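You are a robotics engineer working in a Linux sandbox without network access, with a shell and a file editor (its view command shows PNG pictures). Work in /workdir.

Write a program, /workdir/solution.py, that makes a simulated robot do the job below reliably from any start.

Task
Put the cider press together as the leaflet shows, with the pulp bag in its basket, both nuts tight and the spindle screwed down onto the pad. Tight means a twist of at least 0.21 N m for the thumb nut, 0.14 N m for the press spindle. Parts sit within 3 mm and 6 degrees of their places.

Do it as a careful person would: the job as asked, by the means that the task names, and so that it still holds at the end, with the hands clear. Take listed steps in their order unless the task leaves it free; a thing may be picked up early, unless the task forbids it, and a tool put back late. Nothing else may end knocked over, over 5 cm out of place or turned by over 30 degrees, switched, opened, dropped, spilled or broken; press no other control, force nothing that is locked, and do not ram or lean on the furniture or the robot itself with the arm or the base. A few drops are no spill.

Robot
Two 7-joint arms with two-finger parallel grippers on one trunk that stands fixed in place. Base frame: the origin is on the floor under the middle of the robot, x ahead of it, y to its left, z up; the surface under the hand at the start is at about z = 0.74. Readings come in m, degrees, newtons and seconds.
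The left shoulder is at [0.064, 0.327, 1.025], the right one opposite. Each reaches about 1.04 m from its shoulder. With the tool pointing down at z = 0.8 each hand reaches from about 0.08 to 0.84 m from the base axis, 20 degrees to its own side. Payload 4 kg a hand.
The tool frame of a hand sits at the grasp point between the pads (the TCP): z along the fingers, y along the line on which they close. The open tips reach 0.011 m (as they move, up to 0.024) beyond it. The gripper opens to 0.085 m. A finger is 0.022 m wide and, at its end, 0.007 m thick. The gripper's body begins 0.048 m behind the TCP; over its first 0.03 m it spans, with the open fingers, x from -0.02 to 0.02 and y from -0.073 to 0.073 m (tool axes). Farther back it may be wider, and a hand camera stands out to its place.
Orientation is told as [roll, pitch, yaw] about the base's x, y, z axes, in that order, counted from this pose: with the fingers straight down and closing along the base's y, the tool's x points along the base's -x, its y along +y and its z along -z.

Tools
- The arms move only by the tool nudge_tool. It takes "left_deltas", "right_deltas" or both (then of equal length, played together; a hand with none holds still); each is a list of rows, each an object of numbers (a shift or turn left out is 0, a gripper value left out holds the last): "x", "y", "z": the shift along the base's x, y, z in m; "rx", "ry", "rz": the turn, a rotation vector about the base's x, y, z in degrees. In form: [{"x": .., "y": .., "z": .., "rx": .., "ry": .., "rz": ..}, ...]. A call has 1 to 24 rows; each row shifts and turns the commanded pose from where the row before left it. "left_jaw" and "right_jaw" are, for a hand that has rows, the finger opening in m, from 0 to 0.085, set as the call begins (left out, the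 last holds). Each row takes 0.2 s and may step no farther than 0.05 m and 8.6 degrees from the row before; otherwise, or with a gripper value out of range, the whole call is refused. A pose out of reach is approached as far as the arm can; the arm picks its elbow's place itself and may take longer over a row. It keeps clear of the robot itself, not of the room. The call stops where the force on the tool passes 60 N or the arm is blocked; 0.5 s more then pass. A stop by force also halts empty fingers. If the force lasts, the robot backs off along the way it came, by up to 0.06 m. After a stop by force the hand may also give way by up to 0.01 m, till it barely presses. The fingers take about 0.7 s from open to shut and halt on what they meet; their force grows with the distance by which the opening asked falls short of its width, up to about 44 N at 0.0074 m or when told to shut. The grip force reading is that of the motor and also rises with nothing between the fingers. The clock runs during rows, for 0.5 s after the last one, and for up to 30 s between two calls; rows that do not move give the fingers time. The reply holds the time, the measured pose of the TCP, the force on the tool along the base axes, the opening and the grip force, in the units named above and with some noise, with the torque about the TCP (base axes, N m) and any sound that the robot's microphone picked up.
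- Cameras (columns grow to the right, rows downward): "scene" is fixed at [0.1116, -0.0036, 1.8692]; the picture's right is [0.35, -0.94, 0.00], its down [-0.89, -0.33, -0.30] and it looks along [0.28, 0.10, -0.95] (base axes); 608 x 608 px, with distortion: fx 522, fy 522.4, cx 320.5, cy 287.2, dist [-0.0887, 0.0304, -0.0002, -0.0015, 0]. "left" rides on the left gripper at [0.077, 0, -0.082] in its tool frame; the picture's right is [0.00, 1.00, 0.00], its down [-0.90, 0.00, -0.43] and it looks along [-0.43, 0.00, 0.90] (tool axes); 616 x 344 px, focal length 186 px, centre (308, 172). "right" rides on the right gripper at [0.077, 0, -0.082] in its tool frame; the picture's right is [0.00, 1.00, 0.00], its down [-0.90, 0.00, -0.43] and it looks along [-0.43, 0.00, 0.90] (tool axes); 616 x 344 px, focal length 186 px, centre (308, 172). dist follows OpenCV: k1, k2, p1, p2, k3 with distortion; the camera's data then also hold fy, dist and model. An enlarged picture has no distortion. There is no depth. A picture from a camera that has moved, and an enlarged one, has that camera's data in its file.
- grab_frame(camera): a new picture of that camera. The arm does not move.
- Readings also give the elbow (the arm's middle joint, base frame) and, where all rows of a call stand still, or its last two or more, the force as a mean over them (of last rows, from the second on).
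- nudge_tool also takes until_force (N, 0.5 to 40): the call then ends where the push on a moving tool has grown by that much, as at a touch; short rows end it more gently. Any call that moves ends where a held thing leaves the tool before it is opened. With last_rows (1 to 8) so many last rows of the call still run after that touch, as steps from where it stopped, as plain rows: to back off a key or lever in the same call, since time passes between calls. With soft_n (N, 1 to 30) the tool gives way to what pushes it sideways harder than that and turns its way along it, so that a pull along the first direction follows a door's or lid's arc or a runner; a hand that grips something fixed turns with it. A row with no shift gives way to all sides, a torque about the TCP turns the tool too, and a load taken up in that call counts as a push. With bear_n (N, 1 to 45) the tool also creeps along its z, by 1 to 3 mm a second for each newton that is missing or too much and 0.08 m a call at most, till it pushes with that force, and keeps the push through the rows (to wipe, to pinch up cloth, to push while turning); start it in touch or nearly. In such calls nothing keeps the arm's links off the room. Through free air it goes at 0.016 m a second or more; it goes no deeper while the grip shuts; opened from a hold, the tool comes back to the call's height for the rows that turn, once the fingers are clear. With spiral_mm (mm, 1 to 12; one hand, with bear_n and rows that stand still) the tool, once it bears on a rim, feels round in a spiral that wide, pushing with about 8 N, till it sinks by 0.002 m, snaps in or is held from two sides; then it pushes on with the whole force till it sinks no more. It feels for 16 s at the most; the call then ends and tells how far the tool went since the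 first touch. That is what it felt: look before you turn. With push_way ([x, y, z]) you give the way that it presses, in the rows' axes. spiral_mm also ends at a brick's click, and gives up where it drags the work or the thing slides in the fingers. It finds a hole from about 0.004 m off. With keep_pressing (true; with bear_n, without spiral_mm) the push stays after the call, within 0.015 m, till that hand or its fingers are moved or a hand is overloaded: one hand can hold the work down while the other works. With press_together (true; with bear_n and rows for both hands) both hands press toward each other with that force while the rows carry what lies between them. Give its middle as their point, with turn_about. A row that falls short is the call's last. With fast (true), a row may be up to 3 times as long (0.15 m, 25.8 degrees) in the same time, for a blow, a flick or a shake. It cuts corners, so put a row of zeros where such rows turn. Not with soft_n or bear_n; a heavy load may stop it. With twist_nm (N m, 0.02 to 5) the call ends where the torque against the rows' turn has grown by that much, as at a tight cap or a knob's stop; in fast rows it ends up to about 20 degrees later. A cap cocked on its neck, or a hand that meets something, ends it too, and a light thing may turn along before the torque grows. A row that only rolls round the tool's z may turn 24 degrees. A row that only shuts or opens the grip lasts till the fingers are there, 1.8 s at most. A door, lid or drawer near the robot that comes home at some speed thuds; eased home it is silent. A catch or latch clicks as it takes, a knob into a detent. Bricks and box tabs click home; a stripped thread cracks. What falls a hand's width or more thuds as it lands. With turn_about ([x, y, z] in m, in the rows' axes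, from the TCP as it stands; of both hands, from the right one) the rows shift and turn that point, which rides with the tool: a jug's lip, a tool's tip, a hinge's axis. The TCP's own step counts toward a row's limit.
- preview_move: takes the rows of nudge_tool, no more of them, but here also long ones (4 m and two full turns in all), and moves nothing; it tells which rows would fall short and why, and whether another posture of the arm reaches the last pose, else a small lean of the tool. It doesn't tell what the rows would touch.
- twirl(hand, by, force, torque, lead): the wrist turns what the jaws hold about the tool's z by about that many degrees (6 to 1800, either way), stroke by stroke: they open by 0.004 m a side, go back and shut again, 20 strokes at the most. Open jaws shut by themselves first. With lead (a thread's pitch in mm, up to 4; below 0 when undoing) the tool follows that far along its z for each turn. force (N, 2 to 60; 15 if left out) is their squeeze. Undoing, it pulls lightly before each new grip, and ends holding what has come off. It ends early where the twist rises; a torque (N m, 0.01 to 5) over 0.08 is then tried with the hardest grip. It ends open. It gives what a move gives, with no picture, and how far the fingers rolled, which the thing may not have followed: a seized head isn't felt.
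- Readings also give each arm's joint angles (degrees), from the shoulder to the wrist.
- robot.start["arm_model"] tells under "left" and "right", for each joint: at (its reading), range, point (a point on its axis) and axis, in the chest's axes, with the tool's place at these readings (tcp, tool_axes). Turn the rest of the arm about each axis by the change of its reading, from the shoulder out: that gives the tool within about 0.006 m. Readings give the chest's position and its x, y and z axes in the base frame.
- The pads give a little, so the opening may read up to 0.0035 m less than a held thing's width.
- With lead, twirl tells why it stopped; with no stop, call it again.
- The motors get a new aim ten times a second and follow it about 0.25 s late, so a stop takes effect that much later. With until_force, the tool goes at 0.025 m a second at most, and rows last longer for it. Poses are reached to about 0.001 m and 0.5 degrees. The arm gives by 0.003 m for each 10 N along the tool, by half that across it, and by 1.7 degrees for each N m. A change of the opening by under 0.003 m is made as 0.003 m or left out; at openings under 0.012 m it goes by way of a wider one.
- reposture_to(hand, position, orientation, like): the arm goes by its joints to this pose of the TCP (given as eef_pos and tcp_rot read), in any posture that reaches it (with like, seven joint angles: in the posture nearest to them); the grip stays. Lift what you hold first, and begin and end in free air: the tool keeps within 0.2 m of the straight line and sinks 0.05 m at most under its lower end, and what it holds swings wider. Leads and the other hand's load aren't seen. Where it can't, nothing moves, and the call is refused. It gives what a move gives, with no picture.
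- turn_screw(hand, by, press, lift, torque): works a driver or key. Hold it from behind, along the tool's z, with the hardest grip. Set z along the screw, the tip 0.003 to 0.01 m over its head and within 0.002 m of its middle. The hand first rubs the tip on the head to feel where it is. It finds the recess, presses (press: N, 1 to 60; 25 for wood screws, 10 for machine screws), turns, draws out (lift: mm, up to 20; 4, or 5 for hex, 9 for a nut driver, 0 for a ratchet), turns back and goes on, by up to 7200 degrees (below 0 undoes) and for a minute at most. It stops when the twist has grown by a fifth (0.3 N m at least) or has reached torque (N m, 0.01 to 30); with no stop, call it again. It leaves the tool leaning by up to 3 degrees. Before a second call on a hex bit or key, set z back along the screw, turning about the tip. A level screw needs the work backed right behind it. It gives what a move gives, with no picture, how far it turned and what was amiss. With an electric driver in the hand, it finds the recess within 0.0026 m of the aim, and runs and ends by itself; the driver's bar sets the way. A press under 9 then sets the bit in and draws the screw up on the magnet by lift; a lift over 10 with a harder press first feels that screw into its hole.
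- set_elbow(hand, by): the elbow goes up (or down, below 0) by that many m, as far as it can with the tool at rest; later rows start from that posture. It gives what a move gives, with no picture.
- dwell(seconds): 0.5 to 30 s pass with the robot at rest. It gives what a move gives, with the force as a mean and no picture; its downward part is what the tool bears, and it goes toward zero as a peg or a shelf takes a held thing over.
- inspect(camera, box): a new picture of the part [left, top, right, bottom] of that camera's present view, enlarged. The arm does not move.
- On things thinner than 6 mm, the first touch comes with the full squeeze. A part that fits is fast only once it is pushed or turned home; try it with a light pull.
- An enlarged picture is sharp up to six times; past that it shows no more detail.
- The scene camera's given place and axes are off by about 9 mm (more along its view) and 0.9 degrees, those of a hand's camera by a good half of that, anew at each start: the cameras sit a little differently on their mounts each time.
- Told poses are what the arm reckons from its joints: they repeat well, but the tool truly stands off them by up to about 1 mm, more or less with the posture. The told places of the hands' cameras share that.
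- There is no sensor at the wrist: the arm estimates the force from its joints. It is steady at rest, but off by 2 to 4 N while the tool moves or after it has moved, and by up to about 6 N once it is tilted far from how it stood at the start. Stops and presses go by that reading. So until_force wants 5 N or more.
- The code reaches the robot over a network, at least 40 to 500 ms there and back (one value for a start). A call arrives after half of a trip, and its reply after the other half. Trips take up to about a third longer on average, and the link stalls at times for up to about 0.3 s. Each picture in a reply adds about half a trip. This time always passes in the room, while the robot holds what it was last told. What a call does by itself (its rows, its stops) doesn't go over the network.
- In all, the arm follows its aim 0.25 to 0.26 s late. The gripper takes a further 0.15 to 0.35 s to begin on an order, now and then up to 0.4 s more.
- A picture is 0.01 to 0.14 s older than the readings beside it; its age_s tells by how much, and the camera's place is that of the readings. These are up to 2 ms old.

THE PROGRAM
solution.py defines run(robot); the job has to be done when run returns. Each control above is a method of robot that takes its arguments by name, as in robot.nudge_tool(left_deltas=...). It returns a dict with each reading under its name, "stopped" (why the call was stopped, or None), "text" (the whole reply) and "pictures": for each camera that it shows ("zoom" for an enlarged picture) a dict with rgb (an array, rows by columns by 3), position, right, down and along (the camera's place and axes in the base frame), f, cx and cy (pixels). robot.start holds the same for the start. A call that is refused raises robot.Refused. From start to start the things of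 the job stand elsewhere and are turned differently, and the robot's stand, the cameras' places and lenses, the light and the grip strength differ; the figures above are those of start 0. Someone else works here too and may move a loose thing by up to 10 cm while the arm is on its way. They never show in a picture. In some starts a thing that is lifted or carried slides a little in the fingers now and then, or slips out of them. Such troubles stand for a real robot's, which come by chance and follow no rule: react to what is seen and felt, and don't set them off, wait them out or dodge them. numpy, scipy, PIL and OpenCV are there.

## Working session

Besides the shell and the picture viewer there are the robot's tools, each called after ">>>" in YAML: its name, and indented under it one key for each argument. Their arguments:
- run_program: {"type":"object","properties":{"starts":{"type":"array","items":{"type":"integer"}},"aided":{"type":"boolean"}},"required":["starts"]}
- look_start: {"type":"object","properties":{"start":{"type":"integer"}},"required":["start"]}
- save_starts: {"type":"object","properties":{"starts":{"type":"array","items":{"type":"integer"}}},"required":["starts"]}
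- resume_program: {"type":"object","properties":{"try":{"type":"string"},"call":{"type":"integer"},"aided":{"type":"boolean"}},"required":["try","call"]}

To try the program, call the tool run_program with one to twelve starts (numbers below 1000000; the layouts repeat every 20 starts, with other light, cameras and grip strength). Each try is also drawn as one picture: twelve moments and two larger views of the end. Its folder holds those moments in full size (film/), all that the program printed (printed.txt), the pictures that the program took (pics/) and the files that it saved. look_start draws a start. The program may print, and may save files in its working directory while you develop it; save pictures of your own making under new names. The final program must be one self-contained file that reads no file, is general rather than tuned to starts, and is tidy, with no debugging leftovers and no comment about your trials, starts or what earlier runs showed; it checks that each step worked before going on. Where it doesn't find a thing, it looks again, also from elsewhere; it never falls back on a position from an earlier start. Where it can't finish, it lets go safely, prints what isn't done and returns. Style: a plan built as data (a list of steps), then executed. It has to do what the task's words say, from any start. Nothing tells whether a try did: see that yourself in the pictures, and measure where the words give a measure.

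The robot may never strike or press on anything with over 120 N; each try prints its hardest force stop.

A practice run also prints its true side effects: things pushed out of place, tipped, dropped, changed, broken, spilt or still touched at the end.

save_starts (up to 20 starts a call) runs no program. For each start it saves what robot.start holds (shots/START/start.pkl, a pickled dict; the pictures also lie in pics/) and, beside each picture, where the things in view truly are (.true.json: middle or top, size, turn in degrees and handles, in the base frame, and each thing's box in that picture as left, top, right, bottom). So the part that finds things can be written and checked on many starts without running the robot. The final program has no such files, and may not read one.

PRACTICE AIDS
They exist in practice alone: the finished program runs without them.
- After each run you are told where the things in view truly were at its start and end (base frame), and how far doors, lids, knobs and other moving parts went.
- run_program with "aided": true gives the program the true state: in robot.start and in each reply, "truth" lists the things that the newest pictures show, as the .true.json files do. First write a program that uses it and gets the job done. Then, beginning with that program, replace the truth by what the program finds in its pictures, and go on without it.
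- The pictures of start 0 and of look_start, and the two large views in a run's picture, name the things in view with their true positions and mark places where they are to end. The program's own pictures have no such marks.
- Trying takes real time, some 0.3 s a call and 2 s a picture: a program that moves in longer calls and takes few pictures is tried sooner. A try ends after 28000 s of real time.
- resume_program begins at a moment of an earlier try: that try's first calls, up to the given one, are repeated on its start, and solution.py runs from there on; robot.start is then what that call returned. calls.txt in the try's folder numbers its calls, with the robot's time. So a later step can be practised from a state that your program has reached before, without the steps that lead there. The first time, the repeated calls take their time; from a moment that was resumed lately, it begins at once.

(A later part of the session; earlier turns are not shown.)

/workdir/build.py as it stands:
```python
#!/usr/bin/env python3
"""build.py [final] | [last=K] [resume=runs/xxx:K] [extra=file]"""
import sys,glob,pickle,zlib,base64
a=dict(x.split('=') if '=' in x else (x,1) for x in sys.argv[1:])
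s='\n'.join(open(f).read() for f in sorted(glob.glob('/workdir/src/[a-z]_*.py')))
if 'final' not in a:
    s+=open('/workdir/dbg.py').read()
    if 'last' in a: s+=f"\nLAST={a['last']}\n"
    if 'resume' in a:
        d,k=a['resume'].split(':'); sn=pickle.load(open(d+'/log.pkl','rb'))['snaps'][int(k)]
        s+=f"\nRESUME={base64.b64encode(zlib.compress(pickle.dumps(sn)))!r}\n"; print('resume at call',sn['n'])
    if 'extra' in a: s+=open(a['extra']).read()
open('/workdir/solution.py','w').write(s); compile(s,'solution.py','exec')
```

```bash
cd /workdir && wc -l src/*.py dbg.py build.py && cat src/a_geom.py src/b_parts.py
```

```text
  142 src/a_geom.py
  209 src/b_parts.py
  222 src/c_view.py
  214 src/d_find.py
  269 src/e_arm.py
  313 src/f_work.py
   25 src/g_plan.py
  104 dbg.py
   13 build.py
 1511 total
import dataclasses
import functools
import itertools
import math

import cv2
import numpy as np
from scipy.spatial.transform import Rotation

# ---------------------------------------------------------------- geometry

TABLE = 0.74
UP = np.array([0.0, 0.0, 1.0])
TOOL_DOWN = np.diag([-1.0, 1.0, -1.0])


def turn(vector):
    """Rotation matrix of a rotation vector in degrees."""
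    return Rotation.from_rotvec(np.asarray(vector, float), degrees=True).as_matrix()


def rotvec(matrix):
    return Rotation.from_matrix(matrix).as_rotvec(degrees=True)


def wrap(angle, period=360.0):
    return (angle + period / 2) % period - period / 2


def unit(vector):
    return vector / np.linalg.norm(vector, axis=-1, keepdims=True).clip(1e-12)


def frame(position=(0, 0, 0), rotation=None, yaw=0.0):
    """A pose as a 4 x 4 matrix."""
    pose = np.eye(4)
    pose[:3, :3] = turn([0, 0, yaw]) @ (np.eye(3) if rotation is None else rotation)
    pose[:3, 3] = position
    return pose


def inverse(pose):
    return frame(-pose[:3, :3].T @ pose[:3, 3], pose[:3, :3].T)


def apply(pose, points):
    return np.asarray(points, float) @ pose[:3, :3].T + pose[:3, 3]


def shifted(pose, shift):
    return frame(pose[:3, 3] + shift, pose[:3, :3])


def raised(pose, height):
    return shifted(pose, UP * height)


def at_height(pose, z):
    return raised(pose, z - pose[2, 3])


def yaw_of(pose):
    """Heading of the pose's y axis, counted from the base's y."""
    return math.degrees(math.atan2(-pose[0, 1], pose[1, 1]))


def lean_of(pose):
    """Angle between the pose's z axis and the vertical line."""
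    return math.degrees(math.acos(min(1.0, abs(pose[2, 2]))))


def apart(a, b):
    """Level distance between two poses."""
    return float(np.linalg.norm(a[:2, 3] - b[:2, 3]))


def lathe(profile, sides=32, at=(0, 0), flats=False):
    """Faces of a turned shape; the profile (radius, z in mm) runs anticlockwise."""
    angles = np.arange(sides + 1) * 2 * math.pi / sides
    grow = 1 / math.cos(math.pi / sides) if flats else 1.0
    rings = [np.c_[at[0] + grow * r * np.cos(angles), at[1] + grow * r * np.sin(angles),
                   np.full(sides + 1, z)] / 1000 for r, z in profile]
    return [np.array([a[k], a[k + 1], b[k + 1], b[k]])
            for a, b in zip(rings, rings[1:]) for k in range(sides)]


def rod(radius, low, high, sides=20, at=(0, 0)):
    return lathe([(0, low), (radius, low), (radius, high), (0, high)], sides, at)


def prism(outline, low, high):
    """Faces of an upright prism on a convex anticlockwise outline (mm)."""
    bottom, top = (np.c_[np.array(outline, float), np.full(len(outline), z)] / 1000 for z in (low, high))
    walls = [np.array([bottom[k - 1], bottom[k], top[k], top[k - 1]]) for k in range(len(outline))]
    return walls + [top, bottom[::-1]]


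def box(x, y, z):
    return prism([(x[0], y[0]), (x[1], y[0]), (x[1], y[1]), (x[0], y[1])], *z)


def moved(faces, pose):
    return [apply(pose, face) for face in faces]


class Shape:
    """A mesh: its triangles hide things, its creases and outlines are matched to pictures."""

    def __init__(self, faces, blank=(), lines=(), behind_fingers=True):
        self.behind_fingers = behind_fingers
        edges, triangles = {}, []
        for face, traced in [(f, True) for f in faces] + [(f, False) for f in blank]:
            normal = np.cross(face - face[0], np.roll(face, -1, 0) - face[0]).sum(0)
            if np.linalg.norm(normal) < 1e-10:
                continue
            triangles += [face[[0, k, k + 1]] for k in range(1, len(face) - 1)]
            keys = [tuple(np.rint(p * 1e5).astype(int)) for p in face]
            for a, b in zip(keys, keys[1:] + keys[:1]):
                if traced and a != b:
                    edges.setdefault((min(a, b), max(a, b)), []).append(unit(normal))
        self.triangles = np.array(triangles)
        ends = [np.array(key) / 1e5 for key in edges] + [np.array(line) for line, _ in lines]
        normals = [(n[0], n[-1]) for n in edges.values()] + [(n, n) for _, n in lines]
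        self.ends = np.array(ends).reshape(-1, 2, 3)
        self.normals = np.array(normals, float).reshape(-1, 2, 3)
        self.crease = (self.normals[:, 0] * self.normals[:, 1]).sum(1) < 0.8
        self.crease |= np.array([len(n) == 1 for n in edges.values()] + [True] * len(lines), bool)
        points = self.triangles.reshape(-1, 3)
        self.low, self.high = points.min(0), points.max(0)

    def dots(self, spacing):
        """Points all over the surface."""
        count = math.ceil(np.linalg.norm(self.triangles - np.roll(self.triangles, 1, 1), axis=2).max() / spacing)
        shares = np.array([(a, b, count - a - b) for a in range(count + 1) for b in range(count + 1 - a)]) / count
        points = np.einsum("sk,tki->sti", shares, self.triangles).reshape(-1, 3)
        points = np.concatenate([self.triangles.reshape(-1, 3), points])
        return points[np.unique(np.floor(points / spacing), axis=0, return_index=True)[1]]

    def corners(self):
        return np.array([[x, y, z] for x in (self.low[0], self.high[0])
                         for y in (self.low[1], self.high[1]) for z in (self.low[2], self.high[2])])

# ---------------------------------------------------------------- the parts (mm, z from the underside)

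def loop(points, normal=UP):
    """Lines drawn round a flat outline."""
    points = np.asarray(points, float) / 1000
    return [((points[k - 1], points[k]), normal) for k in range(len(points))]


def circle(radius, z, at=(0, 0), sides=24):
    angles = np.arange(sides) * 2 * math.pi / sides
    return loop(np.c_[at[0] + radius * np.cos(angles), at[1] + radius * np.sin(angles), np.full(sides, z)])


def rectangle(x, y, z):
    return loop([(x[0], y[0], z), (x[1], y[0], z), (x[1], y[1], z), (x[0], y[1], z)])


def base_shape(floor=36, rim=50, boss=42, post=118.3, shoulder=157, arm=29, outer=92, inner=88, flat=43.2):
    wall = [f for f in lathe([(outer - 3, floor), (outer, rim), (inner, rim), (inner - 4, floor)], 24)]
    wall = [f for f in wall if not (f[:, 1].mean() < 0 and abs(f[:, 0].mean()) < 0.015)]
    faces = lathe([(flat + 1.3, boss - 3), (flat, boss), (0, boss)], 8, flats=True)
    lines = []
    blank = wall + rod(outer - 3, floor - 6, floor, 24) + box((-15, 15), (-114, -85), (floor - 4, rim - 0.5))
    for radius in (outer, inner):
        lines += [line for line in circle(radius, rim) if line[0][0][1] + line[0][1][1] > -0.172]
    for side in (-1, 1):
        at = (side * post, 0)
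        faces += lathe([(7, arm), (7, shoulder), (4, shoulder), (4, 181), (3, 182), (0, 182)], 16, at)
        blank += box(sorted((side * 85, side * 134)), (-15, 15), (arm - 8, arm))
        corners = [(side * 96, -15, arm), (side * 134, -15, arm), (side * 134, 15, arm), (side * 96, 15, arm)]
        lines += loop(corners)[1:] + loop([(side * 14.5, -92, rim), (side * 14.5, -114, rim)])[1:]
    return Shape(faces, blank, lines)


def ring_shape():
    lines = []
    for k in range(8):
        place = frame(yaw=22.5 + 45 * k)
        lines += [(apply(place, line), n) for line, n in rectangle((48, 60), (-18, 18), 24)]
    return Shape(lathe([(45.5, 0), (62.5, 0), (62.5, 24), (45.5, 24), (45.5, 0)], 8, flats=True), lines=lines)


def hoop_shape(lip=49.6, outer=62.5, top=21, under=18, skirt=65.5, waist=6):
    seen = lathe([(skirt, 0), (outer, waist), (outer, top), (lip, top), (lip, under)], 8, flats=True)
    return Shape(seen, lathe([(lip, under), (59.5, under), (59.5, waist), (skirt, 0)], 8, flats=True))


def stave_shape(bevel=0.7, run=1.5):
    body = [(16.5 - bevel, 4.5 - bevel, 0), (16.5, 4.5, run), (16.5, 4.5, 92 - run), (16.5 - bevel, 4.5 - bevel, 92)]
    rings = [np.array([(-x, -y, z), (x, -y, z), (x, y, z), (-x, y, z)]) / 1000 for x, y, z in body]
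    walls = [np.array([a[k - 1], a[k], b[k], b[k - 1]]) for a, b in zip(rings, rings[1:]) for k in range(4)]
    return Shape(walls + [rings[-1], rings[0][::-1]])


def bag_shape(body=40.3, shoulder=60, neck=7, top=63, crown=10.8):
    return Shape(lathe([(body - 3, 0), (body, 8), (body, shoulder - 6), (body - 7, shoulder + 3)], 24)
                 + lathe([(neck, top + 8), (crown, 88), (0, 88)], 16),
                 lathe([(body - 7, shoulder + 3), (neck, top), (neck, top + 8)], 24))


def beam_shape(waist=30, end=12, hole=118.3, bush=13, bore=6.3):
    half = [(waist, -17), (134, -end), (134, end), (waist, 17)]
    lines = circle(bush, 16) + circle(bore, 16) + circle(4.7, 16, (hole, 0)) + circle(4.7, 16, (-hole, 0))
    return Shape(prism(half + [(-x, -y) for x, y in half], 0, 16), lines=lines)


def spindle_shape(shaft=5.8, neck=64, top=85, head=12.3, bar=75, thick=4, half=40):
    across = frame([0, 0, bar / 1000], turn([0, 90, 0]))
    return Shape(lathe([(0, 0), (shaft - 1, 0), (shaft, 1), (shaft, neck), (head, neck), (head, top - 1),
                        (head - 1, top), (0, top)], 20) + moved(rod(thick, -half, half, 14), across))


def rack_shape(top=27, half=135.5, near=-47, far=92, hole=72):
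    return Shape(box((-half, half), (near, far), (0, top)), lines=rectangle((-6.6, 6.6), (hole - 6.6, hole + 6.6), top))


def pad_shape(under=7, spigot=16):
    return Shape(lathe([(0, 0), (spigot, 0), (spigot, under), (22, under), (22, 15), (21, 16), (0, 16)]), lines=circle(8, 16))


def plate_shape():
    return Shape(lathe([(17, 0), (44, 0), (46, 2), (46, 12), (25, 12), (25, 30), (17, 30), (17, 0)]))


def nut_shape():
    return Shape(lathe([(4, 0), (14.3, 0), (14.3, 14), (4, 14), (4, 0)], 24))


def leaflet_shape():
    slope = frame(rotation=turn([0, -60, 0]))
    rules = [((8, y, 0), (272, y, 0)) for y in range(-200, 201, 100)]
    rules += [((x, -200, 0), (x, 200, 0)) for x in range(96, 273, 88)]
    lines = [line for line, _ in rectangle((0, 320), (-210, 210), 0)[1:]] + list(np.array(rules) / 1000)
    strips = [face for x in range(0, 320, 10) for face in box((x, x + 10), (-210, 210), (-1, 0))[4:5]]
    return Shape([], moved(strips, slope), [(apply(slope, line), slope[:3, 2]) for line in lines])


def apple_shape():
    return Shape(lathe([(0, 0), (25, 3), (39, 22), (41, 42), (35, 63), (18, 76), (0, 80)], 16))


def reach_of_tips(opening):
    """How far the finger tips stand beyond the TCP at this opening."""
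    return math.sqrt(0.0575 ** 2 - (opening / 2 - 0.0055) ** 2) - 0.0332


def pads_shape(opening, half=11, thick=7.2, short=1.5, length=37.5, inner=0):
    gap, tip = 500 * opening + inner, 1000 * reach_of_tips(opening)
    return Shape([face for y in ((gap, gap + thick), (-gap - thick, -gap))
                  for face in box((-half, half), y, (tip - length, tip - short))], behind_fingers=False)


@functools.lru_cache(None)
def fingers(opening):
    """The gripper in its own frame, a little larger than it is."""
    gap, tip = 500 * opening, 1000 * reach_of_tips(opening)
    faces = box((-22, 22), (-40, 40), (-120, -48))
    for side in (-1, 1):
        for x, y, z in (((-12, 12), (gap - 0.7, gap + 8.5), (tip - 39, tip)),
                        ((-9, 9), (gap + 6, gap + 16), (tip - 45, tip - 4)),
                        ((-21, 21), (gap, gap + 22), (tip - 60, tip - 36)),
                        ((-21, 21), (gap, 75), (-80, tip - 52))):
            faces += box(x, sorted((side * y[0], side * y[1])), z)
    return Shape([], faces)


@functools.lru_cache(None)
def hand_dots(opening):
    """Points on the fingers' ends, and on the rest of the hand with its camera and wrist."""
    gap, tip = 500 * opening, 1000 * reach_of_tips(opening)
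    ends, rest = [], box((-21, 21), (-42, 42), (-78, -48)) + rod(46, -300, -78, 12) + box((40, 112), (-24, 24), (-125, -68))
    for side in (-1, 1):
        for faces, x, y, z in ((ends, 11, (gap, gap + 7.5), (tip - 38, tip)),
                               (ends, 8, (gap + 7, gap + 13), (tip - 38, tip - 9)),
                               (rest, 20, (gap, gap + 22), (tip - 55, tip - 38)),
                               (rest, 20, (gap, gap + 32), (tip - 70, tip - 47)),
                               (rest, 20, (gap, 62 + gap / 4), (-95, tip - 70))):
            faces += box((-x, x), sorted((side * y[0], side * y[1])), z)
    return Shape([], ends).dots(0.004), Shape([], rest).dots(0.012)


@dataclasses.dataclass
class Grip:
    """A way to take a thing between the fingers (mm, in the thing's frame)."""
    point: tuple
    across: tuple                       # the line on which the fingers close
    width: float
    opening: float                      # on the way to it and from it
    depth: float                        # how far the fingers reach down past the point
    pitches: tuple = (0, 8, -8, 16, -16, 24, -24)


@dataclasses.dataclass(eq=False)
class Kind:
    """A sort of thing: what it looks like, how it may lie on the table and how it is taken."""
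    name: str
    shape: Shape
    period: float                       # the turn after which it looks the same; 0 if it is round
    cues: tuple                         # weights of paint and of edges in the search for it
    paint: tuple = None                 # hue, its spread and the saturation; None for dark grey
    painted: Shape = None               # the portion that has the paint, if it is not the whole
    grips: tuple = ()
    rests: tuple = (np.eye(4),)         # upright first, then the ways in which it may lie
    lying_grips: tuple = ()

    def dots(self):
        return self.shape.dots(0.012)

    def turns(self):
        """The turns about its axis that leave it the same."""
        return [frame(yaw=yaw) for yaw in np.arange(0, 360, self.period or 15)]


X_AXIS, Y_AXIS, Z_AXIS = np.eye(3)
GREEN = (148, 42, 0.26)
FLAT = turn([0, 0, 22.5]) @ X_AXIS      # the direction of an octagon's first flat
TILTS = (45, -45, 52, -52, 38, -38, 58, -58)
POCKETS = Shape([face for k in range(8) for face in moved(box((49, 59), (-17, 17), (0, 24)), frame(yaw=22.5 + 45 * k))])

BASE = Kind("press base", base_shape(), 360, (0.75, 0.75), GREEN)
RACK = Kind("rack", rack_shape(), 360, (0.7, 0.7), (10, 15, 0.35))
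LEAFLET = Kind("leaflet", leaflet_shape(), 360, (0, 1.7))
APPLE = Kind("apple", apple_shape(), 0, (1.5, 0), (28, 30, 0.5))
RING = Kind("pocket ring", ring_shape(), 45, (2, 1), None, POCKETS,
            [Grip(54 * FLAT + 24 * UP, FLAT, 17, 32, 14)])
STAVE = Kind("stave", stave_shape(), 180, (0.8, 0.8), (38, 12, 0.35), None,
             [Grip((0, 0, 92), Y_AXIS, 9, 22, 22)])
HOOP = Kind("top hoop", hoop_shape(), 45, (0, 2), None, None,
            [Grip(56 * FLAT + 21 * UP, FLAT, 13, 28, 11)])
BAG = Kind("pulp bag", bag_shape(), 0, (1, 1), (39, 12, 0.16), None,
           [Grip((0, 0, 88), Y_AXIS, 19, 38, 16)])
PLATE = Kind("pressing plate", plate_shape(), 0, (0.67, 0.67), (28, 9, 0.33), None,
             [Grip((0, 0, 30), Y_AXIS, 50, 62, 14)])
PAD = Kind("pressure pad", pad_shape(), 0, (0.62, 0.62), GREEN, None,
           [Grip((0, 0, 16), Y_AXIS, 44, 58, 7.5)])
BEAM = Kind("cross beam", beam_shape(), 180, (0.67, 0.67), GREEN, None,
            [Grip((0, 0, 16), Y_AXIS, 34, 50, 13)])
NUT = Kind("thumb nut", nut_shape(), 0, (0.52, 0.52), (50, 12, 0.6), None,
           [Grip((0, 0, 14), Y_AXIS, 28.6, 44, 10.5)])
SPINDLE = Kind("spindle", spindle_shape(), 180, (1, 1), GREEN, Shape(rod(12.3, 64, 85)),
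               [Grip((0, 0, 85), Y_AXIS, 24.6, 42, 17)],
               (np.eye(4), frame([0, 0.074, 0.0048], turn([84.5, 0, 0]))),
               [Grip((0, 0, 32), X_AXIS, 11.6, 24, 10, TILTS)]
               + [Grip((0, 0, z), X_AXIS, 11.6, 22, 10) for z in (48, 30, 14)]
               + [Grip((x, 0, 75), Z_AXIS, 8, 20, 10) for x in (28, -28)])

RACK_SLOTS = [frame([x, y, 0.006]) for y in (-0.0225, 0.0225) for x in (-0.099, -0.033, 0.033, 0.099)]
RACK_HOLE = frame([0, 0.072, 0.006])
```

```bash
cd /workdir && cat src/c_view.py src/d_find.py
```

```text
# ---------------------------------------------------------------- pictures

MOUNT = frame([0.077, 0, -0.081], unit(np.array([[0, 1, 0], [-0.9026, 0, -0.4304], [-0.4304, 0, 0.9026]])).T)
FOCAL, FULL_VIEW = 185.5, np.array([616, 344])


class View:
    """A picture of a hand camera; `mount` is that camera's shared correction."""

    def __init__(self, picture, mount, opening, load=()):
        self.rgb = picture["rgb"]
        self.f, self.centre = picture["f"], np.array([picture["cx"], picture["cy"]]) - 0.5
        axes = np.array([picture["right"], picture["down"], picture["along"]]).T
        self.told = frame(picture["position"], Rotation.from_matrix(axes).as_matrix())
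        self.tool = self.told @ inverse(MOUNT)
        self.mount, self.opening = mount, opening
        self.hand = [(fingers(round(opening, 3)), self.tool)] + [(shape, self.tool @ hold) for shape, hold in load]
        self.size = np.array(self.rgb.shape[1::-1])
        light = np.log(cv2.GaussianBlur(self.rgb.astype(np.float32), (0, 0), 0.9) + 14)
        grey = light.mean(2, keepdims=True)
        channels = np.concatenate([grey, 1.6 * (light - grey)], 2)
        self.channels = channels - np.median(channels[grey[..., 0] >= np.median(grey)], 0)
        self.slopes = [cv2.Sobel(channels, cv2.CV_32F, dx, 1 - dx, ksize=3, scale=1 / 8) for dx in (1, 0)]
        self.grain = float(np.median(np.linalg.norm(self.slopes[0][::3, ::3], axis=2)))

    @property
    def pose(self):
        return self.told @ self.mount

    def free(self, solids, z):
        """A mask of the pixels at which neither the hand nor these solids hide a level."""
        mask = np.ones(self.rgb.shape[:2], np.uint8)
        triangles = np.concatenate([apply(pose, shape.triangles) for shape, pose in [*self.hand, *solids]])
        pixels, depth = self.project(triangles[triangles[..., 2].min(1) > z])
        for corners in pixels[(depth > 0.005).all(1)]:
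            cv2.fillConvexPoly(mask, np.rint(corners).astype(np.int32), 0)
        return mask

    def project(self, points):
        """Pixels and depths of points."""
        local = apply(inverse(self.pose), points)
        depth = local[..., 2]
        return local[..., :2] / depth.clip(1e-3)[..., None] * self.f + self.centre, depth

    def on_level(self, pixels, z):
        """Where the rays of pixels meet a level plane."""
        pixels = np.asarray(pixels, float)
        rays = np.concatenate([(pixels - self.centre) / self.f, np.ones_like(pixels[..., :1])], -1)
        rays = rays @ self.pose[:3, :3].T
        return self.pose[:3, 3] + rays * ((z - self.pose[2, 3]) / rays[..., 2].clip(None, -1e-3))[..., None]

    def inside(self, pixels, margin=3):
        return ((pixels >= margin) & (pixels <= self.size - 1 - margin)).all(-1)

    def contrast(self, pixels, normals, steps):
        """Strength of the picture's edges across the normals, at steps (px) along them."""
        tangents = normals[:, ::-1] * [1, -1]
        total = 0
        for side in (-1.5, 0, 1.5):
            where = (pixels + side * tangents)[:, None] + normals[:, None] * steps[None, :, None]
            where = where.astype(np.float32)
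            for axis in (0, 1):
                slope = cv2.remap(self.slopes[axis], where, None, cv2.INTER_LINEAR)
                total = total + slope * normals[:, None, None, axis]
        return np.linalg.norm(total, axis=2) / 3

    def hidden(self, points, triangles):
        """Which points lie behind one of the triangles."""
        camera = self.pose[:3, 3]
        a, b, c = (triangles[:, k] - camera for k in range(3))
        volume = (np.cross(a, b) * c).sum(1)
        pixels, depth = self.project(triangles)
        off = ((pixels < 0).all(1) | (pixels > self.size).all(1)).any(1) & (depth > 0).all(1)
        keep = (volume < -1e-13) & ~off & (depth > 0).any(1)
        a, b, c, volume = a[keep], b[keep], c[keep], volume[keep, None]
        rays = (points - camera).astype(np.float32)
        u, v, w = (rays @ (np.cross(p, q) / volume).T.astype(np.float32) for p, q in ((b, c), (c, a), (a, b)))
        beyond = 1 + 0.0008 / np.linalg.norm(rays, axis=1, keepdims=True)
        return ((u >= 0) & (v >= 0) & (w >= 0) & (u + v + w > beyond)).any(1)

    def outline(self, shape, pose, blockers=(), most=500):
        """Points on the shape's edges that this picture shows, and their directions (shape's frame)."""
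        camera = apply(inverse(pose), self.pose[:3, 3])
        facing = np.einsum("eki,ei->ek", shape.normals, camera - shape.ends.mean(1)) > 0
        ends = shape.ends[(shape.crease & facing.any(1)) | (facing[:, 0] != facing[:, 1])]
        pixels, depth = self.project(apply(pose, ends))
        lengths = np.linalg.norm(np.diff(pixels.clip(-200, self.size + 200), axis=1)[:, 0], axis=1)
        lengths *= (depth > 0.02).all(1)
        if lengths.sum() < 10:
            return np.zeros((0, 3)), np.zeros((0, 3))
        total = np.cumsum(lengths)
        marks = np.arange(1.0, total[-1], max(2.0, total[-1] / (2 * most)))
        index = np.searchsorted(total, marks)
        along = ends[index, 1] - ends[index, 0]
        points = ends[index, 1] - along * ((total[index] - marks) / lengths[index])[:, None]
        seen = self.inside(self.project(apply(pose, points))[0])
        points, along = points[seen], along[seen]
        solids = [(shape, pose), *blockers]
        if shape.behind_fingers:
            solids += [(s, p) for s, p in self.hand if s is not shape]
        seen = ~self.hidden(apply(pose, points), np.concatenate([apply(p, s.triangles) for s, p in solids]))
        return points[seen], unit(along[seen])


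class Trace:
    """The edges that a picture has across a shape's outline."""

    def __init__(self, view, outline, pose, axes, reach):
        points, along = apply(pose, outline[0]), outline[1] @ pose[:3, :3].T
        camera = view.pose
        self.pixels, depth = view.project(points)
        normals = unit(view.project(points + 1e-4 * along)[0] - self.pixels)[:, ::-1] * [1, -1]
        local = apply(inverse(camera), points)
        pull = np.c_[normals, -(normals * local[:, :2]).sum(1) / depth] * (view.f / depth)[:, None]
        world = pull @ camera[:3, :3].T
        self.by_pose = np.c_[world @ axes[:3, :3] / 1000, np.radians(np.cross(points - axes[:3, 3], world) @ axes[:3, :3])]
        self.by_mount = -np.c_[pull / 1000, np.radians(np.cross(local, pull))]
        self.steps = np.arange(-reach - 1, reach + 2.0)
        strength = view.contrast(self.pixels, normals, self.steps)
        left, middle, right = strength[:, :-2], strength[:, 1:-1], strength[:, 2:]
        floor = 0.008 + 2.5 * view.grain
        self.peaks = ((middle > left) & (middle >= right)) * middle ** 2 / (middle ** 2 + floor ** 2)
        self.places = self.steps[1:-1] + (0.5 * (right - left) / (2 * middle - left - right).clip(1e-9)).clip(-0.5, 0.5)

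    def nearest(self, width):
        """Offset of the likeliest edge at each point, and how well it matches."""
        match = self.peaks * np.exp(-0.5 * (self.places / width) ** 2)
        rows, best = np.arange(len(match)), match.argmax(1)
        return self.places[rows, best], match[rows, best]

    def votes(self, moves, width):
        """How well the edges match after each of these small moves."""
        span = self.peaks.shape[1]
        offsets = np.arange(span) - span // 2
        spread = np.zeros_like(self.peaks)
        for shift in range(-math.ceil(2 * width), math.ceil(2 * width) + 1):
            gap = np.roll(self.places, shift, 1) - offsets
            spread = np.maximum(spread, np.roll(self.peaks, shift, 1) * np.exp(-0.5 * (gap / width) ** 2))
        index = np.rint(self.by_pose @ moves.T).astype(int).clip(-(span // 2), span // 2) + span // 2
        return np.take_along_axis(spread, index, 1).sum(0)


def nudged(pose, axes, move):
    """The pose after a shift (mm) along these axes and a turn (degrees) about them."""
    return axes @ frame(move[:3] / 1000, turn(move[3:])) @ inverse(axes) @ pose


def sweep(shape, pose, views, span, axes=None, blockers=()):
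    """The pose within the span (mm, degrees) whose outline lies on most edges."""
    span = np.array(span, float)
    axes = frame(pose[:3, 3]) if axes is None else axes
    for _ in range(2):
        outlines = [(v, v.outline(shape, pose, blockers, 250)) for v in views]
        outlines = [(v, o) for v, o in outlines if len(o[0])]
        if not outlines:
            break
        rates = np.abs(np.concatenate([Trace(v, o, pose, axes, 1).by_pose for v, o in outlines]))
        rates = np.percentile(rates, 85, axis=0)
        width = 1.5
        while np.prod(2 * np.ceil(span * rates / width) + 1) > 6000:
            width *= 1.15
        counts = np.ceil(span * rates / width).astype(int)
        grids = [np.linspace(-s, s, 2 * n + 1) if n else [0.0] for s, n in zip(span, counts)]
        moves = np.stack(np.meshgrid(*grids), -1).reshape(-1, 6)
        reach = math.ceil(np.linalg.norm(span * rates) + 2 * width)
        votes = sum(Trace(v, o, pose, axes, reach).votes(moves, 0.8 * width) for v, o in outlines)
        pose = nudged(pose, axes, moves[votes.argmax()])
        span = np.minimum(span, np.maximum(0.3 * span, 2 * span / counts.clip(1)))
    return pose


def fit(shape, pose, views, doubt, axes=None, blockers=(), pad_views=(), widths=(4, 3, 2, 1.5, 1.2, 1.2)):
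    """Lay a shape's outline on the pictures' edges; gives its pose and the share of the outline that matches.

    doubt holds how far each shift (mm) and turn (degrees) is expected to be off. With pictures of the
    finger pads the views' common mount is corrected as well.
    """
    doubt = np.r_[doubt, np.array([3, 3, 3, 0.5, 0.5, 0.5]) * bool(pad_views)]
    axes = frame(pose[:3, 3]) if axes is None else axes
    pads = [(v, v.outline(pads_shape(v.opening), v.tool)) for v in pad_views]
    gone, share = np.zeros(12), 0.0
    for count, width in enumerate(widths):
        if count % 3 == 0:
            outlines = [(v, v.outline(shape, pose, blockers)) for v in views]
        traces = [Trace(v, o, pose, axes, math.ceil(3 * width)) for v, o in outlines if len(o[0])]
        if sum(len(t.pixels) for t in traces) < 12:
            return pose, 0.0
        for view, outline in pads:
            traces.append(Trace(view, outline, view.tool, axes, math.ceil(3 * width)))
            traces[-1].by_pose *= 0
        offsets, matches = np.concatenate([t.nearest(width) for t in traces], 1)
        rates = np.concatenate([np.c_[t.by_pose, t.by_mount] for t in traces]) * doubt
        weighted = rates.T * (matches / (4 * width ** 2))
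        step = np.linalg.solve(weighted @ rates + np.eye(12), weighted @ offsets - gone)
        gone += step
        pose, share = nudged(pose, axes, (step * doubt)[:6]), float(matches.mean())
        if pad_views:
            views[0].mount[:] = views[0].mount @ nudged(np.eye(4), np.eye(4), (step * doubt)[6:])
    return pose, share


def mount_by_pads(view):
    """Shift the camera's mount so that the finger pads are seen where they are."""
    shape = pads_shape(view.opening)
    for span in (15, 4):
        axes = frame(apply(view.tool, [0, 0, 0]), view.pose[:3, :3])
        seen = sweep(shape, view.tool, [view], (span, span, 1.3 * span, 0, 0, 0), axes)
        view.mount[:3, 3] -= (seen[:3, 3] - view.tool[:3, 3]) @ view.told[:3, :3]


def mount_by_turns(views, poses):
    """Turn the camera's mount about the TCP so that a thing's poses, as seen from several sides, agree; gives that pose."""
    rates, places = [], []
    for view, pose in zip(views, poses):
        ray = pose[:3, 3] + 0.05 * UP - view.pose[:3, 3]
        moves = np.radians(np.cross(view.tool[:3, :3].T[:2], pose[:3, 3] + 0.05 * UP - view.tool[:3, 3]))
        rates.append(np.c_[np.eye(2), -(moves - np.outer(moves[:, 2] / ray[2], ray))[:, :2].T])
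        places.append(pose[:2, 3])
    rates = np.concatenate([*rates, np.eye(4)[2:] * 0.0005])
    x, y, *tilt = np.linalg.lstsq(rates, np.concatenate([*places, [0, 0]]), rcond=None)[0]
    views[0].mount[:] = inverse(MOUNT) @ frame(rotation=turn([*tilt, 0])) @ MOUNT @ views[0].mount
    return frame([x, y, TABLE], poses[0][:3, :3])
# ---------------------------------------------------------------- finding things

class Grid:
    """A plan of a piece of the table; rows run along x, columns along y."""

    def __init__(self, low, high, cell):
        self.low, self.cell = np.array(low, float), cell
        self.size = tuple(np.rint((np.array(high) - self.low) / cell).astype(int) + 1)

    def points(self, z):
        x, y = np.indices(self.size) * self.cell + self.low[:, None, None]
        return np.stack([x, y, np.full(self.size, z)], -1)

    def relief(self, solids):
        """The greatest height of these posed shapes over each cell; 0 where there is none."""
        heights = np.zeros(self.size, np.float32)
        triangles = np.concatenate([apply(pose, shape.triangles) for shape, pose in solids])
        corners = np.rint((triangles[..., :2] - self.low)[..., ::-1] / self.cell * 16).astype(np.int32)
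        tops = triangles[..., 2].max(1)
        for k in np.argsort(tops):
            cv2.fillConvexPoly(heights, corners[k], float(tops[k]), shift=4)
        return heights

    def read(self, plan, points):
        index = np.rint((points[..., :2] - self.low) / self.cell).astype(int).clip(0, np.array(self.size) - 1)
        return plan[index[..., 0], index[..., 1]]


def grown(plan, cells):
    return cv2.dilate(plan, cv2.getStructuringElement(cv2.MORPH_ELLIPSE, (2 * cells + 1,) * 2))


def likeness(channels, paint):
    """How much each pixel looks like this paint."""
    grey, red, green, blue = np.moveaxis(channels, -1, 0)
    a, b = (red - (green + blue) / 2) / 1.6, 0.866 * (green - blue) / 1.6
    saturation = np.hypot(a, b)
    if paint is None:
        return np.exp(-(saturation / 0.3) ** 2) * (-grey / 1.5).clip(0, 1)
    hue, spread, least = paint
    return np.exp(-(wrap(np.degrees(np.arctan2(b, a)) - hue) / spread) ** 4) * (2 * saturation / least - 1).clip(0, 1)


def grain_of(plan, floor):
    """The direction of the edges in a plan, as two layers that are near 0 where there are none."""
    dx, dy = (cv2.Sobel(plan, cv2.CV_32F, d, 1 - d, scale=1 / 8).reshape(*plan.shape[:2], -1) for d in (1, 0))
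    strength = (dx ** 2 + dy ** 2).sum(2) + floor ** 2
    return np.stack([(dx ** 2 - dy ** 2).sum(2) / strength, (2 * dx * dy).sum(2) / strength], -1)


def plan_of(views, grid, z, paint, solids):
    """Paint and edges of what the views show on a level, averaged over the views."""
    points = grid.points(z)
    total, count = np.zeros((*grid.size, 3), np.float32), np.zeros(grid.size, np.float32)
    for view in views:
        pixels, depth = view.project(points)
        seen = view.inside(pixels, 4) & (depth > 0.02)
        seen &= cv2.remap(view.free(solids, z), pixels.astype(np.float32), None, cv2.INTER_NEAREST) > 0
        plan = cv2.remap(view.channels, pixels.astype(np.float32), None, cv2.INTER_LINEAR)
        weight = seen * (view.pose[2, 3] - z) ** 2 / ((points - view.pose[:3, 3]) ** 2).sum(2)
        total += np.dstack([likeness(plan, paint), grain_of(plan, 0.1)]) * weight[..., None]
        count += weight
    return total / count.clip(0.05)[..., None]


@functools.lru_cache(None)
def stencils(kind, rest, cell):
    """The level on which a kind is sought, and for each turn its pose and the stencil of its paint and edges."""
    mark = Shape(box((0, 5), (-210, 210), (0, 4))) if kind is LEAFLET else kind.shape
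    radius = np.linalg.norm(apply(kind.rests[rest], mark.triangles)[..., :2], axis=2).max()
    half = (math.ceil(radius / cell) + 5) * cell
    fine = Grid((-half - cell / 3,) * 2, (half + cell / 3,) * 2, cell / 3)
    period = 360 if rest else kind.period
    yaws = np.linspace(0, period, math.ceil(math.radians(period) * radius / 0.012) or 1, endpoint=False)
    found, level = [], 0.0
    for yaw in yaws[np.abs(wrap(yaws)) < 40] if kind is LEAFLET else yaws:
        pose = frame(yaw=yaw) @ kind.rests[rest]
        heights = fine.relief([(mark, pose)])
        level = float(np.median(heights[heights > 0]))
        inside, steps = (cv2.resize(np.float32(layer), None, fx=1 / 3, fy=1 / 3, interpolation=cv2.INTER_AREA)
                         for layer in (fine.relief([(kind.painted or mark, pose)]) > 0,
                                       (heights > 0) + ((heights - level) / 0.01).clip(0, 1)))
        around = grown(inside, 4) - grown(inside, 1)
        edges = grain_of(steps, 0.25)
        sharp = edges - 0.7 * cv2.GaussianBlur(edges, (0, 0), 2)
        found.append((pose, np.dstack([inside / inside.sum() - around / around.sum(), sharp / (sharp * edges).sum()])))
    return TABLE + level, found


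def guesses(kind, views, grid, solids, most):
    """The poses on the table at which the views look most like this kind, best first."""
    found = []
    taken = grown(grid.relief(solids), 1) > TABLE + 0.002 if solids else np.zeros(grid.size, bool)
    if kind is LEAFLET:
        taken |= grid.points(0)[..., 0] < 0.55
    for rest in range(len(kind.rests)):
        level, turns = stencils(kind, rest, grid.cell)
        plan = plan_of(views, grid, level, kind.paint, solids) * ~taken[..., None]
        scores = np.array([cv2.filter2D(plan[..., k], -1, stencil[..., k], borderType=cv2.BORDER_CONSTANT)
                           for _, stencil in turns for k in range(3)]).reshape(len(turns), 3, *grid.size)
        scores = np.tensordot(np.float32(kind.cues)[[0, 1, 1]], scores, (0, 1))
        best = scores.max(0) * ~taken
        for _ in range(most):
            cell = np.unravel_index(best.argmax(), grid.size)
            place = np.r_[grid.low + np.array(cell) * grid.cell, TABLE]
            found.append((float(best[cell]), frame(place) @ turns[scores[:, cell[0], cell[1]].argmax()][0]))
            cv2.circle(best, (int(cell[1]), int(cell[0])), round((0.07 if kind in (LEAFLET, APPLE) else 0.025) / grid.cell), 0, -1)
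    return sorted(found, key=lambda guess: -guess[0])


def upright(pose):
    return pose[2, 2] > 0.9


def refine(kind, pose, views, blockers, span=8):
    """Correct a resting thing's pose; gives it and the share of its outline that matches."""
    spin = {0: 0, 45: 1}.get(kind.period, 0.5)
    axes = frame(apply(pose, kind.shape.corners().mean(0) * UP))
    pose = sweep(kind.shape, pose, views, (span, 40 if kind is LEAFLET else span, 0, 0, 0, span * spin), axes, blockers)
    if upright(pose):
        return fit(kind.shape, pose, views, (3, 3, 0, 0, 0, 4 * spin), axes, blockers)
    axes = frame(axes[:3, 3], pose[:3, :3])
    return fit(kind.shape, pose, views, (2, 2, 2, 3, 3, 8), axes, blockers, widths=(4, 3, 3, 2, 2, 1.5, 1.2, 1.2))


@dataclasses.dataclass(eq=False)
class Thing:
    kind: Kind
    pose: np.ndarray
    on: "Thing" = None                  # what it stands in or on, if not the table
    held: bool = False
    fitted: bool = False


class Room:
    """Heights of what the hands must stay above, with three widths of margin."""
    grid = Grid((0, -0.85), (1.1, 0.85), 0.002)

    def __init__(self, solids, fence):
        self.tight = np.full(self.grid.size, TABLE + 0.19, np.float32)
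        if solids:
            self.tight = self.grid.relief(solids).clip(TABLE)
        self.tight[:, round((fence - self.grid.low[1]) / self.grid.cell):] = TABLE + 0.3
        self.near = grown(self.tight, 2)
        self.wide = cv2.dilate(self.tight, np.ones((19, 19)))
        self.vast = cv2.dilate(self.tight, np.ones((61, 61)))

    def gap(self, plan, poses, points):
        """The least height over a plan of these points, carried to these poses."""
        poses = np.array(poses)
        points = points @ poses[:, :3, :3].transpose(0, 2, 1) + poses[:, None, :3, 3]
        return float((points[..., 2] - self.grid.read(plan, points)).min())

    def above(self, pose, points):
        """The pose, raised till these points are well clear."""
        return raised(pose, max(0.0, 0.012 - self.gap(self.wide, [pose], points)))


class Scene:
    """What is known of the things on the table."""
    area = Grid((0.15, -0.7), (0.95, 0.75), 0.003)

    def __init__(self):
        self.things, self.rooms = [], {}
        self.fence = 0.64               # the hands go no farther to the left, where there is a wall

    def of(self, kind):
        return [thing for thing in self.things if thing.kind is kind]

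    def solids(self, *but):
        return [(t.kind.shape, t.pose) for t in self.things if not t.held and t not in but]

    def room(self, *but):
        solids = self.solids(*but) if self.of(LEAFLET) else []
        key = b"".join(pose.round(3).tobytes() for _, pose in solids)
        if key not in self.rooms:
            self.rooms = dict(list(self.rooms.items())[-3:]) | {key: Room(solids, self.fence)}
        return self.rooms[key]

    def move(self, thing, pose):
        """Put a thing elsewhere, with all that it carries."""
        for other in self.things:
            if other.on is thing:
                self.move(other, pose @ inverse(thing.pose) @ other.pose)
        thing.pose = pose

    def carried_by(self, thing):
        return [t for other in self.things if other.on is thing for t in (other, *self.carried_by(other))]

    def search(self, kind, views, grid=area, but=(), expected=None):
        """The likeliest pose of a thing of this kind, or None."""
        blockers = self.solids(*but)
        found = [] if expected is None else [(1.0, expected)]
        found += [g for g in guesses(kind, views, grid, blockers, 8 if kind is LEAFLET else 3) if g[0] > 0.45]
        if kind is APPLE:
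            return found[0][1] if found else None
        best, merit = None, 0.12
        for score, pose in found:
            pose, share = refine(kind, pose, views, blockers)
            if score * share ** 2 > merit:
                best, merit = pose, score * share ** 2
        return best

    def add(self, kind, views):
        """Look for one more thing of this kind."""
        pose = self.search(kind, views)
        if pose is None:
            return False
        thing = Thing(kind, pose)
        self.things.append(thing)
        self.fence = max(self.fence, pose[1, 3] + 0.12 * bool(kind.grips))
        if kind is RACK:
            self.things += [Thing(STAVE, pose @ slot, thing) for slot in RACK_SLOTS]
        return True
```

```bash
cd /workdir && cat src/e_arm.py
```

```text
# ---------------------------------------------------------------- arms

class Setback(Exception):
    """A step did not go as it should; it may be tried again."""


class Dropped(Setback):
    def __init__(self, thing):
        super().__init__(f"the {thing.kind.name} slipped out of the fingers")
        self.thing = thing


class Missing(Setback):
    def __init__(self, thing):
        super().__init__(f"the {thing.kind.name} is not where it was")
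        self.thing = thing


RISES = sorted(itertools.product(np.arange(0, 0.3, 0.035), repeat=2), key=lambda pair: sum(pair) + max(pair))


def tool_pose(position, yaw, pitch=0.0):
    """The tool pointing down, its fingers swung away from its camera by pitch, then turned by yaw."""
    return frame(position, turn([0, -pitch, 0]) @ TOOL_DOWN, yaw)


def spin_of(start, goal):
    """The turn about the vertical from one pose to another."""
    change = Rotation.from_matrix(goal[:3, :3] @ start[:3, :3].T).as_quat()
    return wrap(2 * math.degrees(math.atan2(change[2], change[3])))


def between(start, goal, laps=0, step=0.04, angle=8.0):
    """Poses from start to goal on a straight line, with so many extra turns about the vertical."""
    spin = spin_of(start, goal) + 360 * laps
    swing = rotvec(turn([0, 0, -spin]) @ goal[:3, :3] @ start[:3, :3].T)
    shift = goal[:3, 3] - start[:3, 3]
    count = max(1, math.ceil(np.linalg.norm(shift) / step), math.ceil(math.hypot(spin, *swing) / angle))
    return [frame(start[:3, 3] + shift * s, turn(swing * s) @ start[:3, :3], spin * s)
            for s in np.arange(1, count + 1) / count]


class Linkage:
    """The joints of one arm."""

    def __init__(self, model, chest):
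        self.zero, self.limits = np.array(model["at"]), np.array(model["range"])
        self.points = apply(chest, model["point"])
        self.axes = unit(np.array(model["axis"]) @ chest[:3, :3].T)
        self.tool = chest @ frame(model["tcp"], Rotation.from_matrix(np.array(model["tool_axes"]).T).as_matrix())

    def forward(self, joints):
        """Tool pose, and the joints' points and axes."""
        chain, points, axes = np.eye(4), [], []
        for point, axis, spin in zip(self.points, self.axes, turn(self.axes * (joints - self.zero)[:, None])):
            points.append(apply(chain, point))
            axes.append(chain[:3, :3] @ axis)
            chain = chain @ frame(point - spin @ point, spin)
        return chain @ self.tool, np.array(points), np.array(axes)

    def solve(self, goal, joints, swivel=None, rounds=12):
        """Joints near the given ones that reach the goal, or None; swivel sets the third joint."""
        joints = np.array(joints, float)
        for _ in range(rounds):
            pose, points, axes = self.forward(joints)
            error = np.r_[goal[:3, 3] - pose[:3, 3], 0.3 * np.radians(rotvec(goal[:3, :3] @ pose[:3, :3].T))]
            jacobian = np.r_[np.cross(axes, pose[:3, 3] - points).T, 0.3 * axes.T]
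            if swivel is not None:
                error = np.r_[error, 0.1 * math.radians(swivel - joints[2])]
                jacobian = np.r_[jacobian, 0.1 * np.eye(7)[2:3]]
            if np.linalg.norm(error) < 1e-3:
                return joints
            change = jacobian.T @ np.linalg.solve(jacobian @ jacobian.T + 1e-4 * np.eye(len(error)), error)
            joints += np.degrees(change * min(1.0, 0.5 / np.abs(change).max()))
        return None

    def solve_along(self, path, joints):
        for pose in path:
            joints = None if joints is None else self.solve(pose, joints)
        return joints

    def follow(self, path, joints, room):
        """The joints after a path and their least margin to a limit on it; None if the arm cannot go there."""
        margin = 360.0
        for pose in path[(len(path) - 1) % 3::3]:
            joints = self.solve(pose, joints)
            if joints is None:
                return None
            margin = min(margin, (joints - self.limits[:, 0]).min(), (self.limits[:, 1] - joints).min())
            points = self.forward(joints)[1]
            forearm = np.linspace(points[3], points[5], 6)
            if margin < 2 or room.gap(room.vast, [np.eye(4)], forearm) < 0.06:
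                return None
        return joints, float(margin)


class Arm:
    """One arm with its hand and camera."""

    def __init__(self, robot, side, scene):
        self.robot, self.side, self.scene = robot, side, scene
        self.sign = 1 if side == "left" else -1
        start = robot.start
        chest = frame(start["chest position"], np.array(start["chest axes"]).T)
        self.linkage = Linkage(start["arm_model"][side], chest)
        self.shoulder = self.linkage.points[1]
        self.home = tool_pose([0.42, 0.45 * self.sign, 1.08], 90 * self.sign)
        self.home_joints = self.linkage.solve(self.home, [-35, 12, -25, 88, 5, 80, 100], -25, 60)
        self.mount = np.eye(4)
        self.offset = start[side + "_eef_pos"] - View(start["pictures"][side], self.mount, 0.085).tool[:3, 3]
        self.held, self.hold, self.grip, self.held_width = None, None, None, 0.0
        self.note(start)
        self.aim = self.pose

    def note(self, reply):
        """Take in the readings of a reply."""
        def reading(name):
            return np.array(reply[f"{self.side}_{name}"])
        rotation = Rotation.from_euler("xyz", reading("tcp_rot"), degrees=True).as_matrix() @ TOOL_DOWN
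        self.pose = frame(reading("eef_pos") - self.offset, rotation)
        self.joints, self.opening = reading("joint angles"), float(reading("gripper_width"))
        self.force, self.torque = reading("ft_force"), reading("wrist_torque")
        self.reply = reply
        if self.held:
            self.held.pose = self.pose @ self.hold
            if self.opening < self.held_width - 0.004:
                lost, self.held = self.held, None
                lost.held = False
                self.aim = self.pose
                raise Dropped(lost)

    def error(self, goal):
        """The shift (m) and the turn (degrees) that are missing to a pose."""
        return goal[:3, 3] - self.pose[:3, 3], rotvec(goal[:3, :3] @ self.pose[:3, :3].T)

    def play(self, path, opening=None, **options):
        """Run along these poses; False if the arm was stopped or fell short."""
        if opening is not None:
            options[self.side + "_jaw"] = float(opening)
        for first in range(0, len(path), 24):
            rows = []
            for pose in path[first:first + 24]:
                step = np.r_[pose[:3, 3] - self.aim[:3, 3], rotvec(pose[:3, :3] @ self.aim[:3, :3].T)]
                rows.append(dict(zip(("x", "y", "z", "rx", "ry", "rz"), step.tolist())))
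                self.aim = pose
            self.note(self.robot.nudge_tool(**{self.side + "_deltas": rows}, **options))
            shift, spin = self.error(self.aim)
            if self.reply["stopped"] or np.linalg.norm(shift) > 0.012 or np.linalg.norm(spin) > 4:
                self.aim = self.pose
                return False
        return True

    def glide(self, goal, opening=None, step=0.02):
        """Go straight to a pose through free air."""
        if not self.play(between(self.aim, goal, step=step), opening):
            raise Setback(f"the {self.side} arm was held up")

    def settle(self, goal):
        """Take out what is left of the error to a pose."""
        for _ in range(4):
            shift, spin = self.error(goal)
            if np.linalg.norm(shift[:2]) < 0.0004 and abs(shift[2]) < 0.001 and np.linalg.norm(spin) < 0.3:
                return
            self.glide(frame(self.aim[:3, 3] + 0.8 * shift, turn(0.8 * spin) @ self.aim[:3, :3]))

    def feel(self, goal, force=8, step=0.004, **options):
        """Go straight toward a pose until something is touched; True if something was."""
        return not self.play(between(self.aim, goal, step=step), until_force=force, **options)

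    def jaws(self, opening):
        self.play([self.aim], opening)

    def dots(self, opening):
        """Points on the hand and on what it holds."""
        load = [apply(self.hold, self.held.kind.dots)] if self.held else []
        return np.concatenate([*hand_dots(round(opening, 3)), *load])

    def route(self, goal, opening=None, start=None):
        """A path to a pose, up, across and down, as low as is safe, with the joints at its end; or None."""
        start, joints = start or (self.aim, self.joints)
        room = self.scene.room()
        dots = self.dots(max(self.opening, opening or 0))

        first, last = room.above(start, dots), room.above(goal, dots)
        wrist = joints[6] - self.sign * (spin_of(start, goal) - wrap(self.bearing(goal) - self.bearing(start)))
        for laps in (n for n in (0, 1, -1) if abs(wrist - 360 * self.sign * n) < 200):
            tried = 0
            for up, down in RISES:
                over = raised(first, up), raised(last, down)
                across = between(*over, laps)
                if room.gap(room.wide, across, dots) < 0.01:
                    continue
                path = (between(start, over[0], step=0.025) * bool(over[0][2, 3] > start[2, 3]) + across
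                        + between(over[1], goal, step=0.025) * bool(over[1][2, 3] > goal[2, 3]))
                end = self.linkage.follow(path, joints, room)
                if end:
                    return path, *end
                tried += 1
                if tried == 3:
                    break
        return None

    def wrist_at(self, pose):
        """About where the last joint stands at a pose."""
        spin = spin_of(self.home, pose) - wrap(self.bearing(pose) - self.bearing(self.home))
        return wrap(self.home_joints[6] - self.sign * spin)

    def reaches(self, path):
        """Whether the arm can follow these poses in its usual posture, with room to spare."""
        laps = round((self.home_joints[6] - self.wrist_at(path[0])) * self.sign / 360 - spin_of(self.home, path[0]) / 360)
        room = self.scene.room()
        found = self.linkage.solve_along(between(self.home, path[0], laps, 0.15, 30), self.home_joints)
        found = found is not None and self.linkage.follow([p for p in path for _ in range(3)], found, room)
        return bool(found) and found[1] > 4

    def bearing(self, pose):
        """The direction from the shoulder to a pose."""
        return math.degrees(math.atan2(*(pose[:3, 3] - self.shoulder)[1::-1]))

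    def travel(self, goal, opening=None):
        """Go to a pose, clear of the things on the table."""
        found = self.route(goal, opening)
        if found is None:
            raise Setback(f"the {self.side} arm finds no way")
        if not self.play(found[0], opening):
            raise Setback(f"the {self.side} arm was held up")

    def rise(self, least=0.0):
        """Lift the hand straight up, clear of what is round it."""
        self.play(between(self.aim, self.above(raised(self.aim, least)), step=0.015))

    def above(self, pose, opening=None):
        return self.scene.room().above(pose, self.dots(self.opening if opening is None else opening))

    def go_home(self):
        """Go aside, and into the usual posture."""
        found = self.route(self.home)
        if found:
            self.play(found[0])
        else:
            self.play(between(self.aim, at_height(self.aim, max(self.aim[2, 3], self.home[2, 3])), step=0.025))
        if np.abs(self.joints - self.home_joints).max() > 12:
            angles = Rotation.from_matrix(self.home[:3, :3] @ TOOL_DOWN).as_euler("xyz", degrees=True)
            self.note(self.robot.reposture_to(hand=self.side, position=(self.home[:3, 3] + self.offset).tolist(),
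                                              orientation=angles.tolist(), like=self.home_joints.tolist()))
            self.aim = self.pose

    def picture(self, points=None, window=(0, 0, 616, 344)):
        """A picture of a window of the camera's view, or one that is enlarged on these points."""
        if points is not None:
            local = apply(inverse(self.pose @ MOUNT @ self.mount), points)
            pixels = (local[:, :2] / local[:, 2:].clip(0.01) * FOCAL + FULL_VIEW / 2).clip(0, FULL_VIEW)
            half = FULL_VIEW / 2 * ((np.ptp(pixels, axis=0) + 16) / FULL_VIEW).max().clip(1 / 5, 1)
            middle = ((pixels.min(0) + pixels.max(0)) / 2).clip(half, FULL_VIEW - half)
            window = [*(middle - half), *(middle + half)]
        reply = self.robot.inspect(camera=self.side, box=[round(edge) for edge in window])
        load = [(self.held.kind.shape, self.hold)] if self.held else []
        return View(reply["pictures"]["zoom"], self.mount, self.opening, load)

    def face(self, point, distance, yaw, pitches=(0, 12, -12, 24, -24, 36, -36)):
        """Bring the camera to look at a point; False if it cannot get there."""
        for pitch in pitches:
            pose = tool_pose([0, 0, 0], yaw, pitch)
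            pose = shifted(pose, point - apply(pose @ MOUNT, turn([12, 0, 0]) @ UP * distance))
            room = self.scene.room()
            if room.gap(room.wide, [pose], self.dots(0.085)) > 0.01 and self.route(pose, 0.085):
                self.travel(pose, None if self.held else 0.085)
                return True
        return False
```

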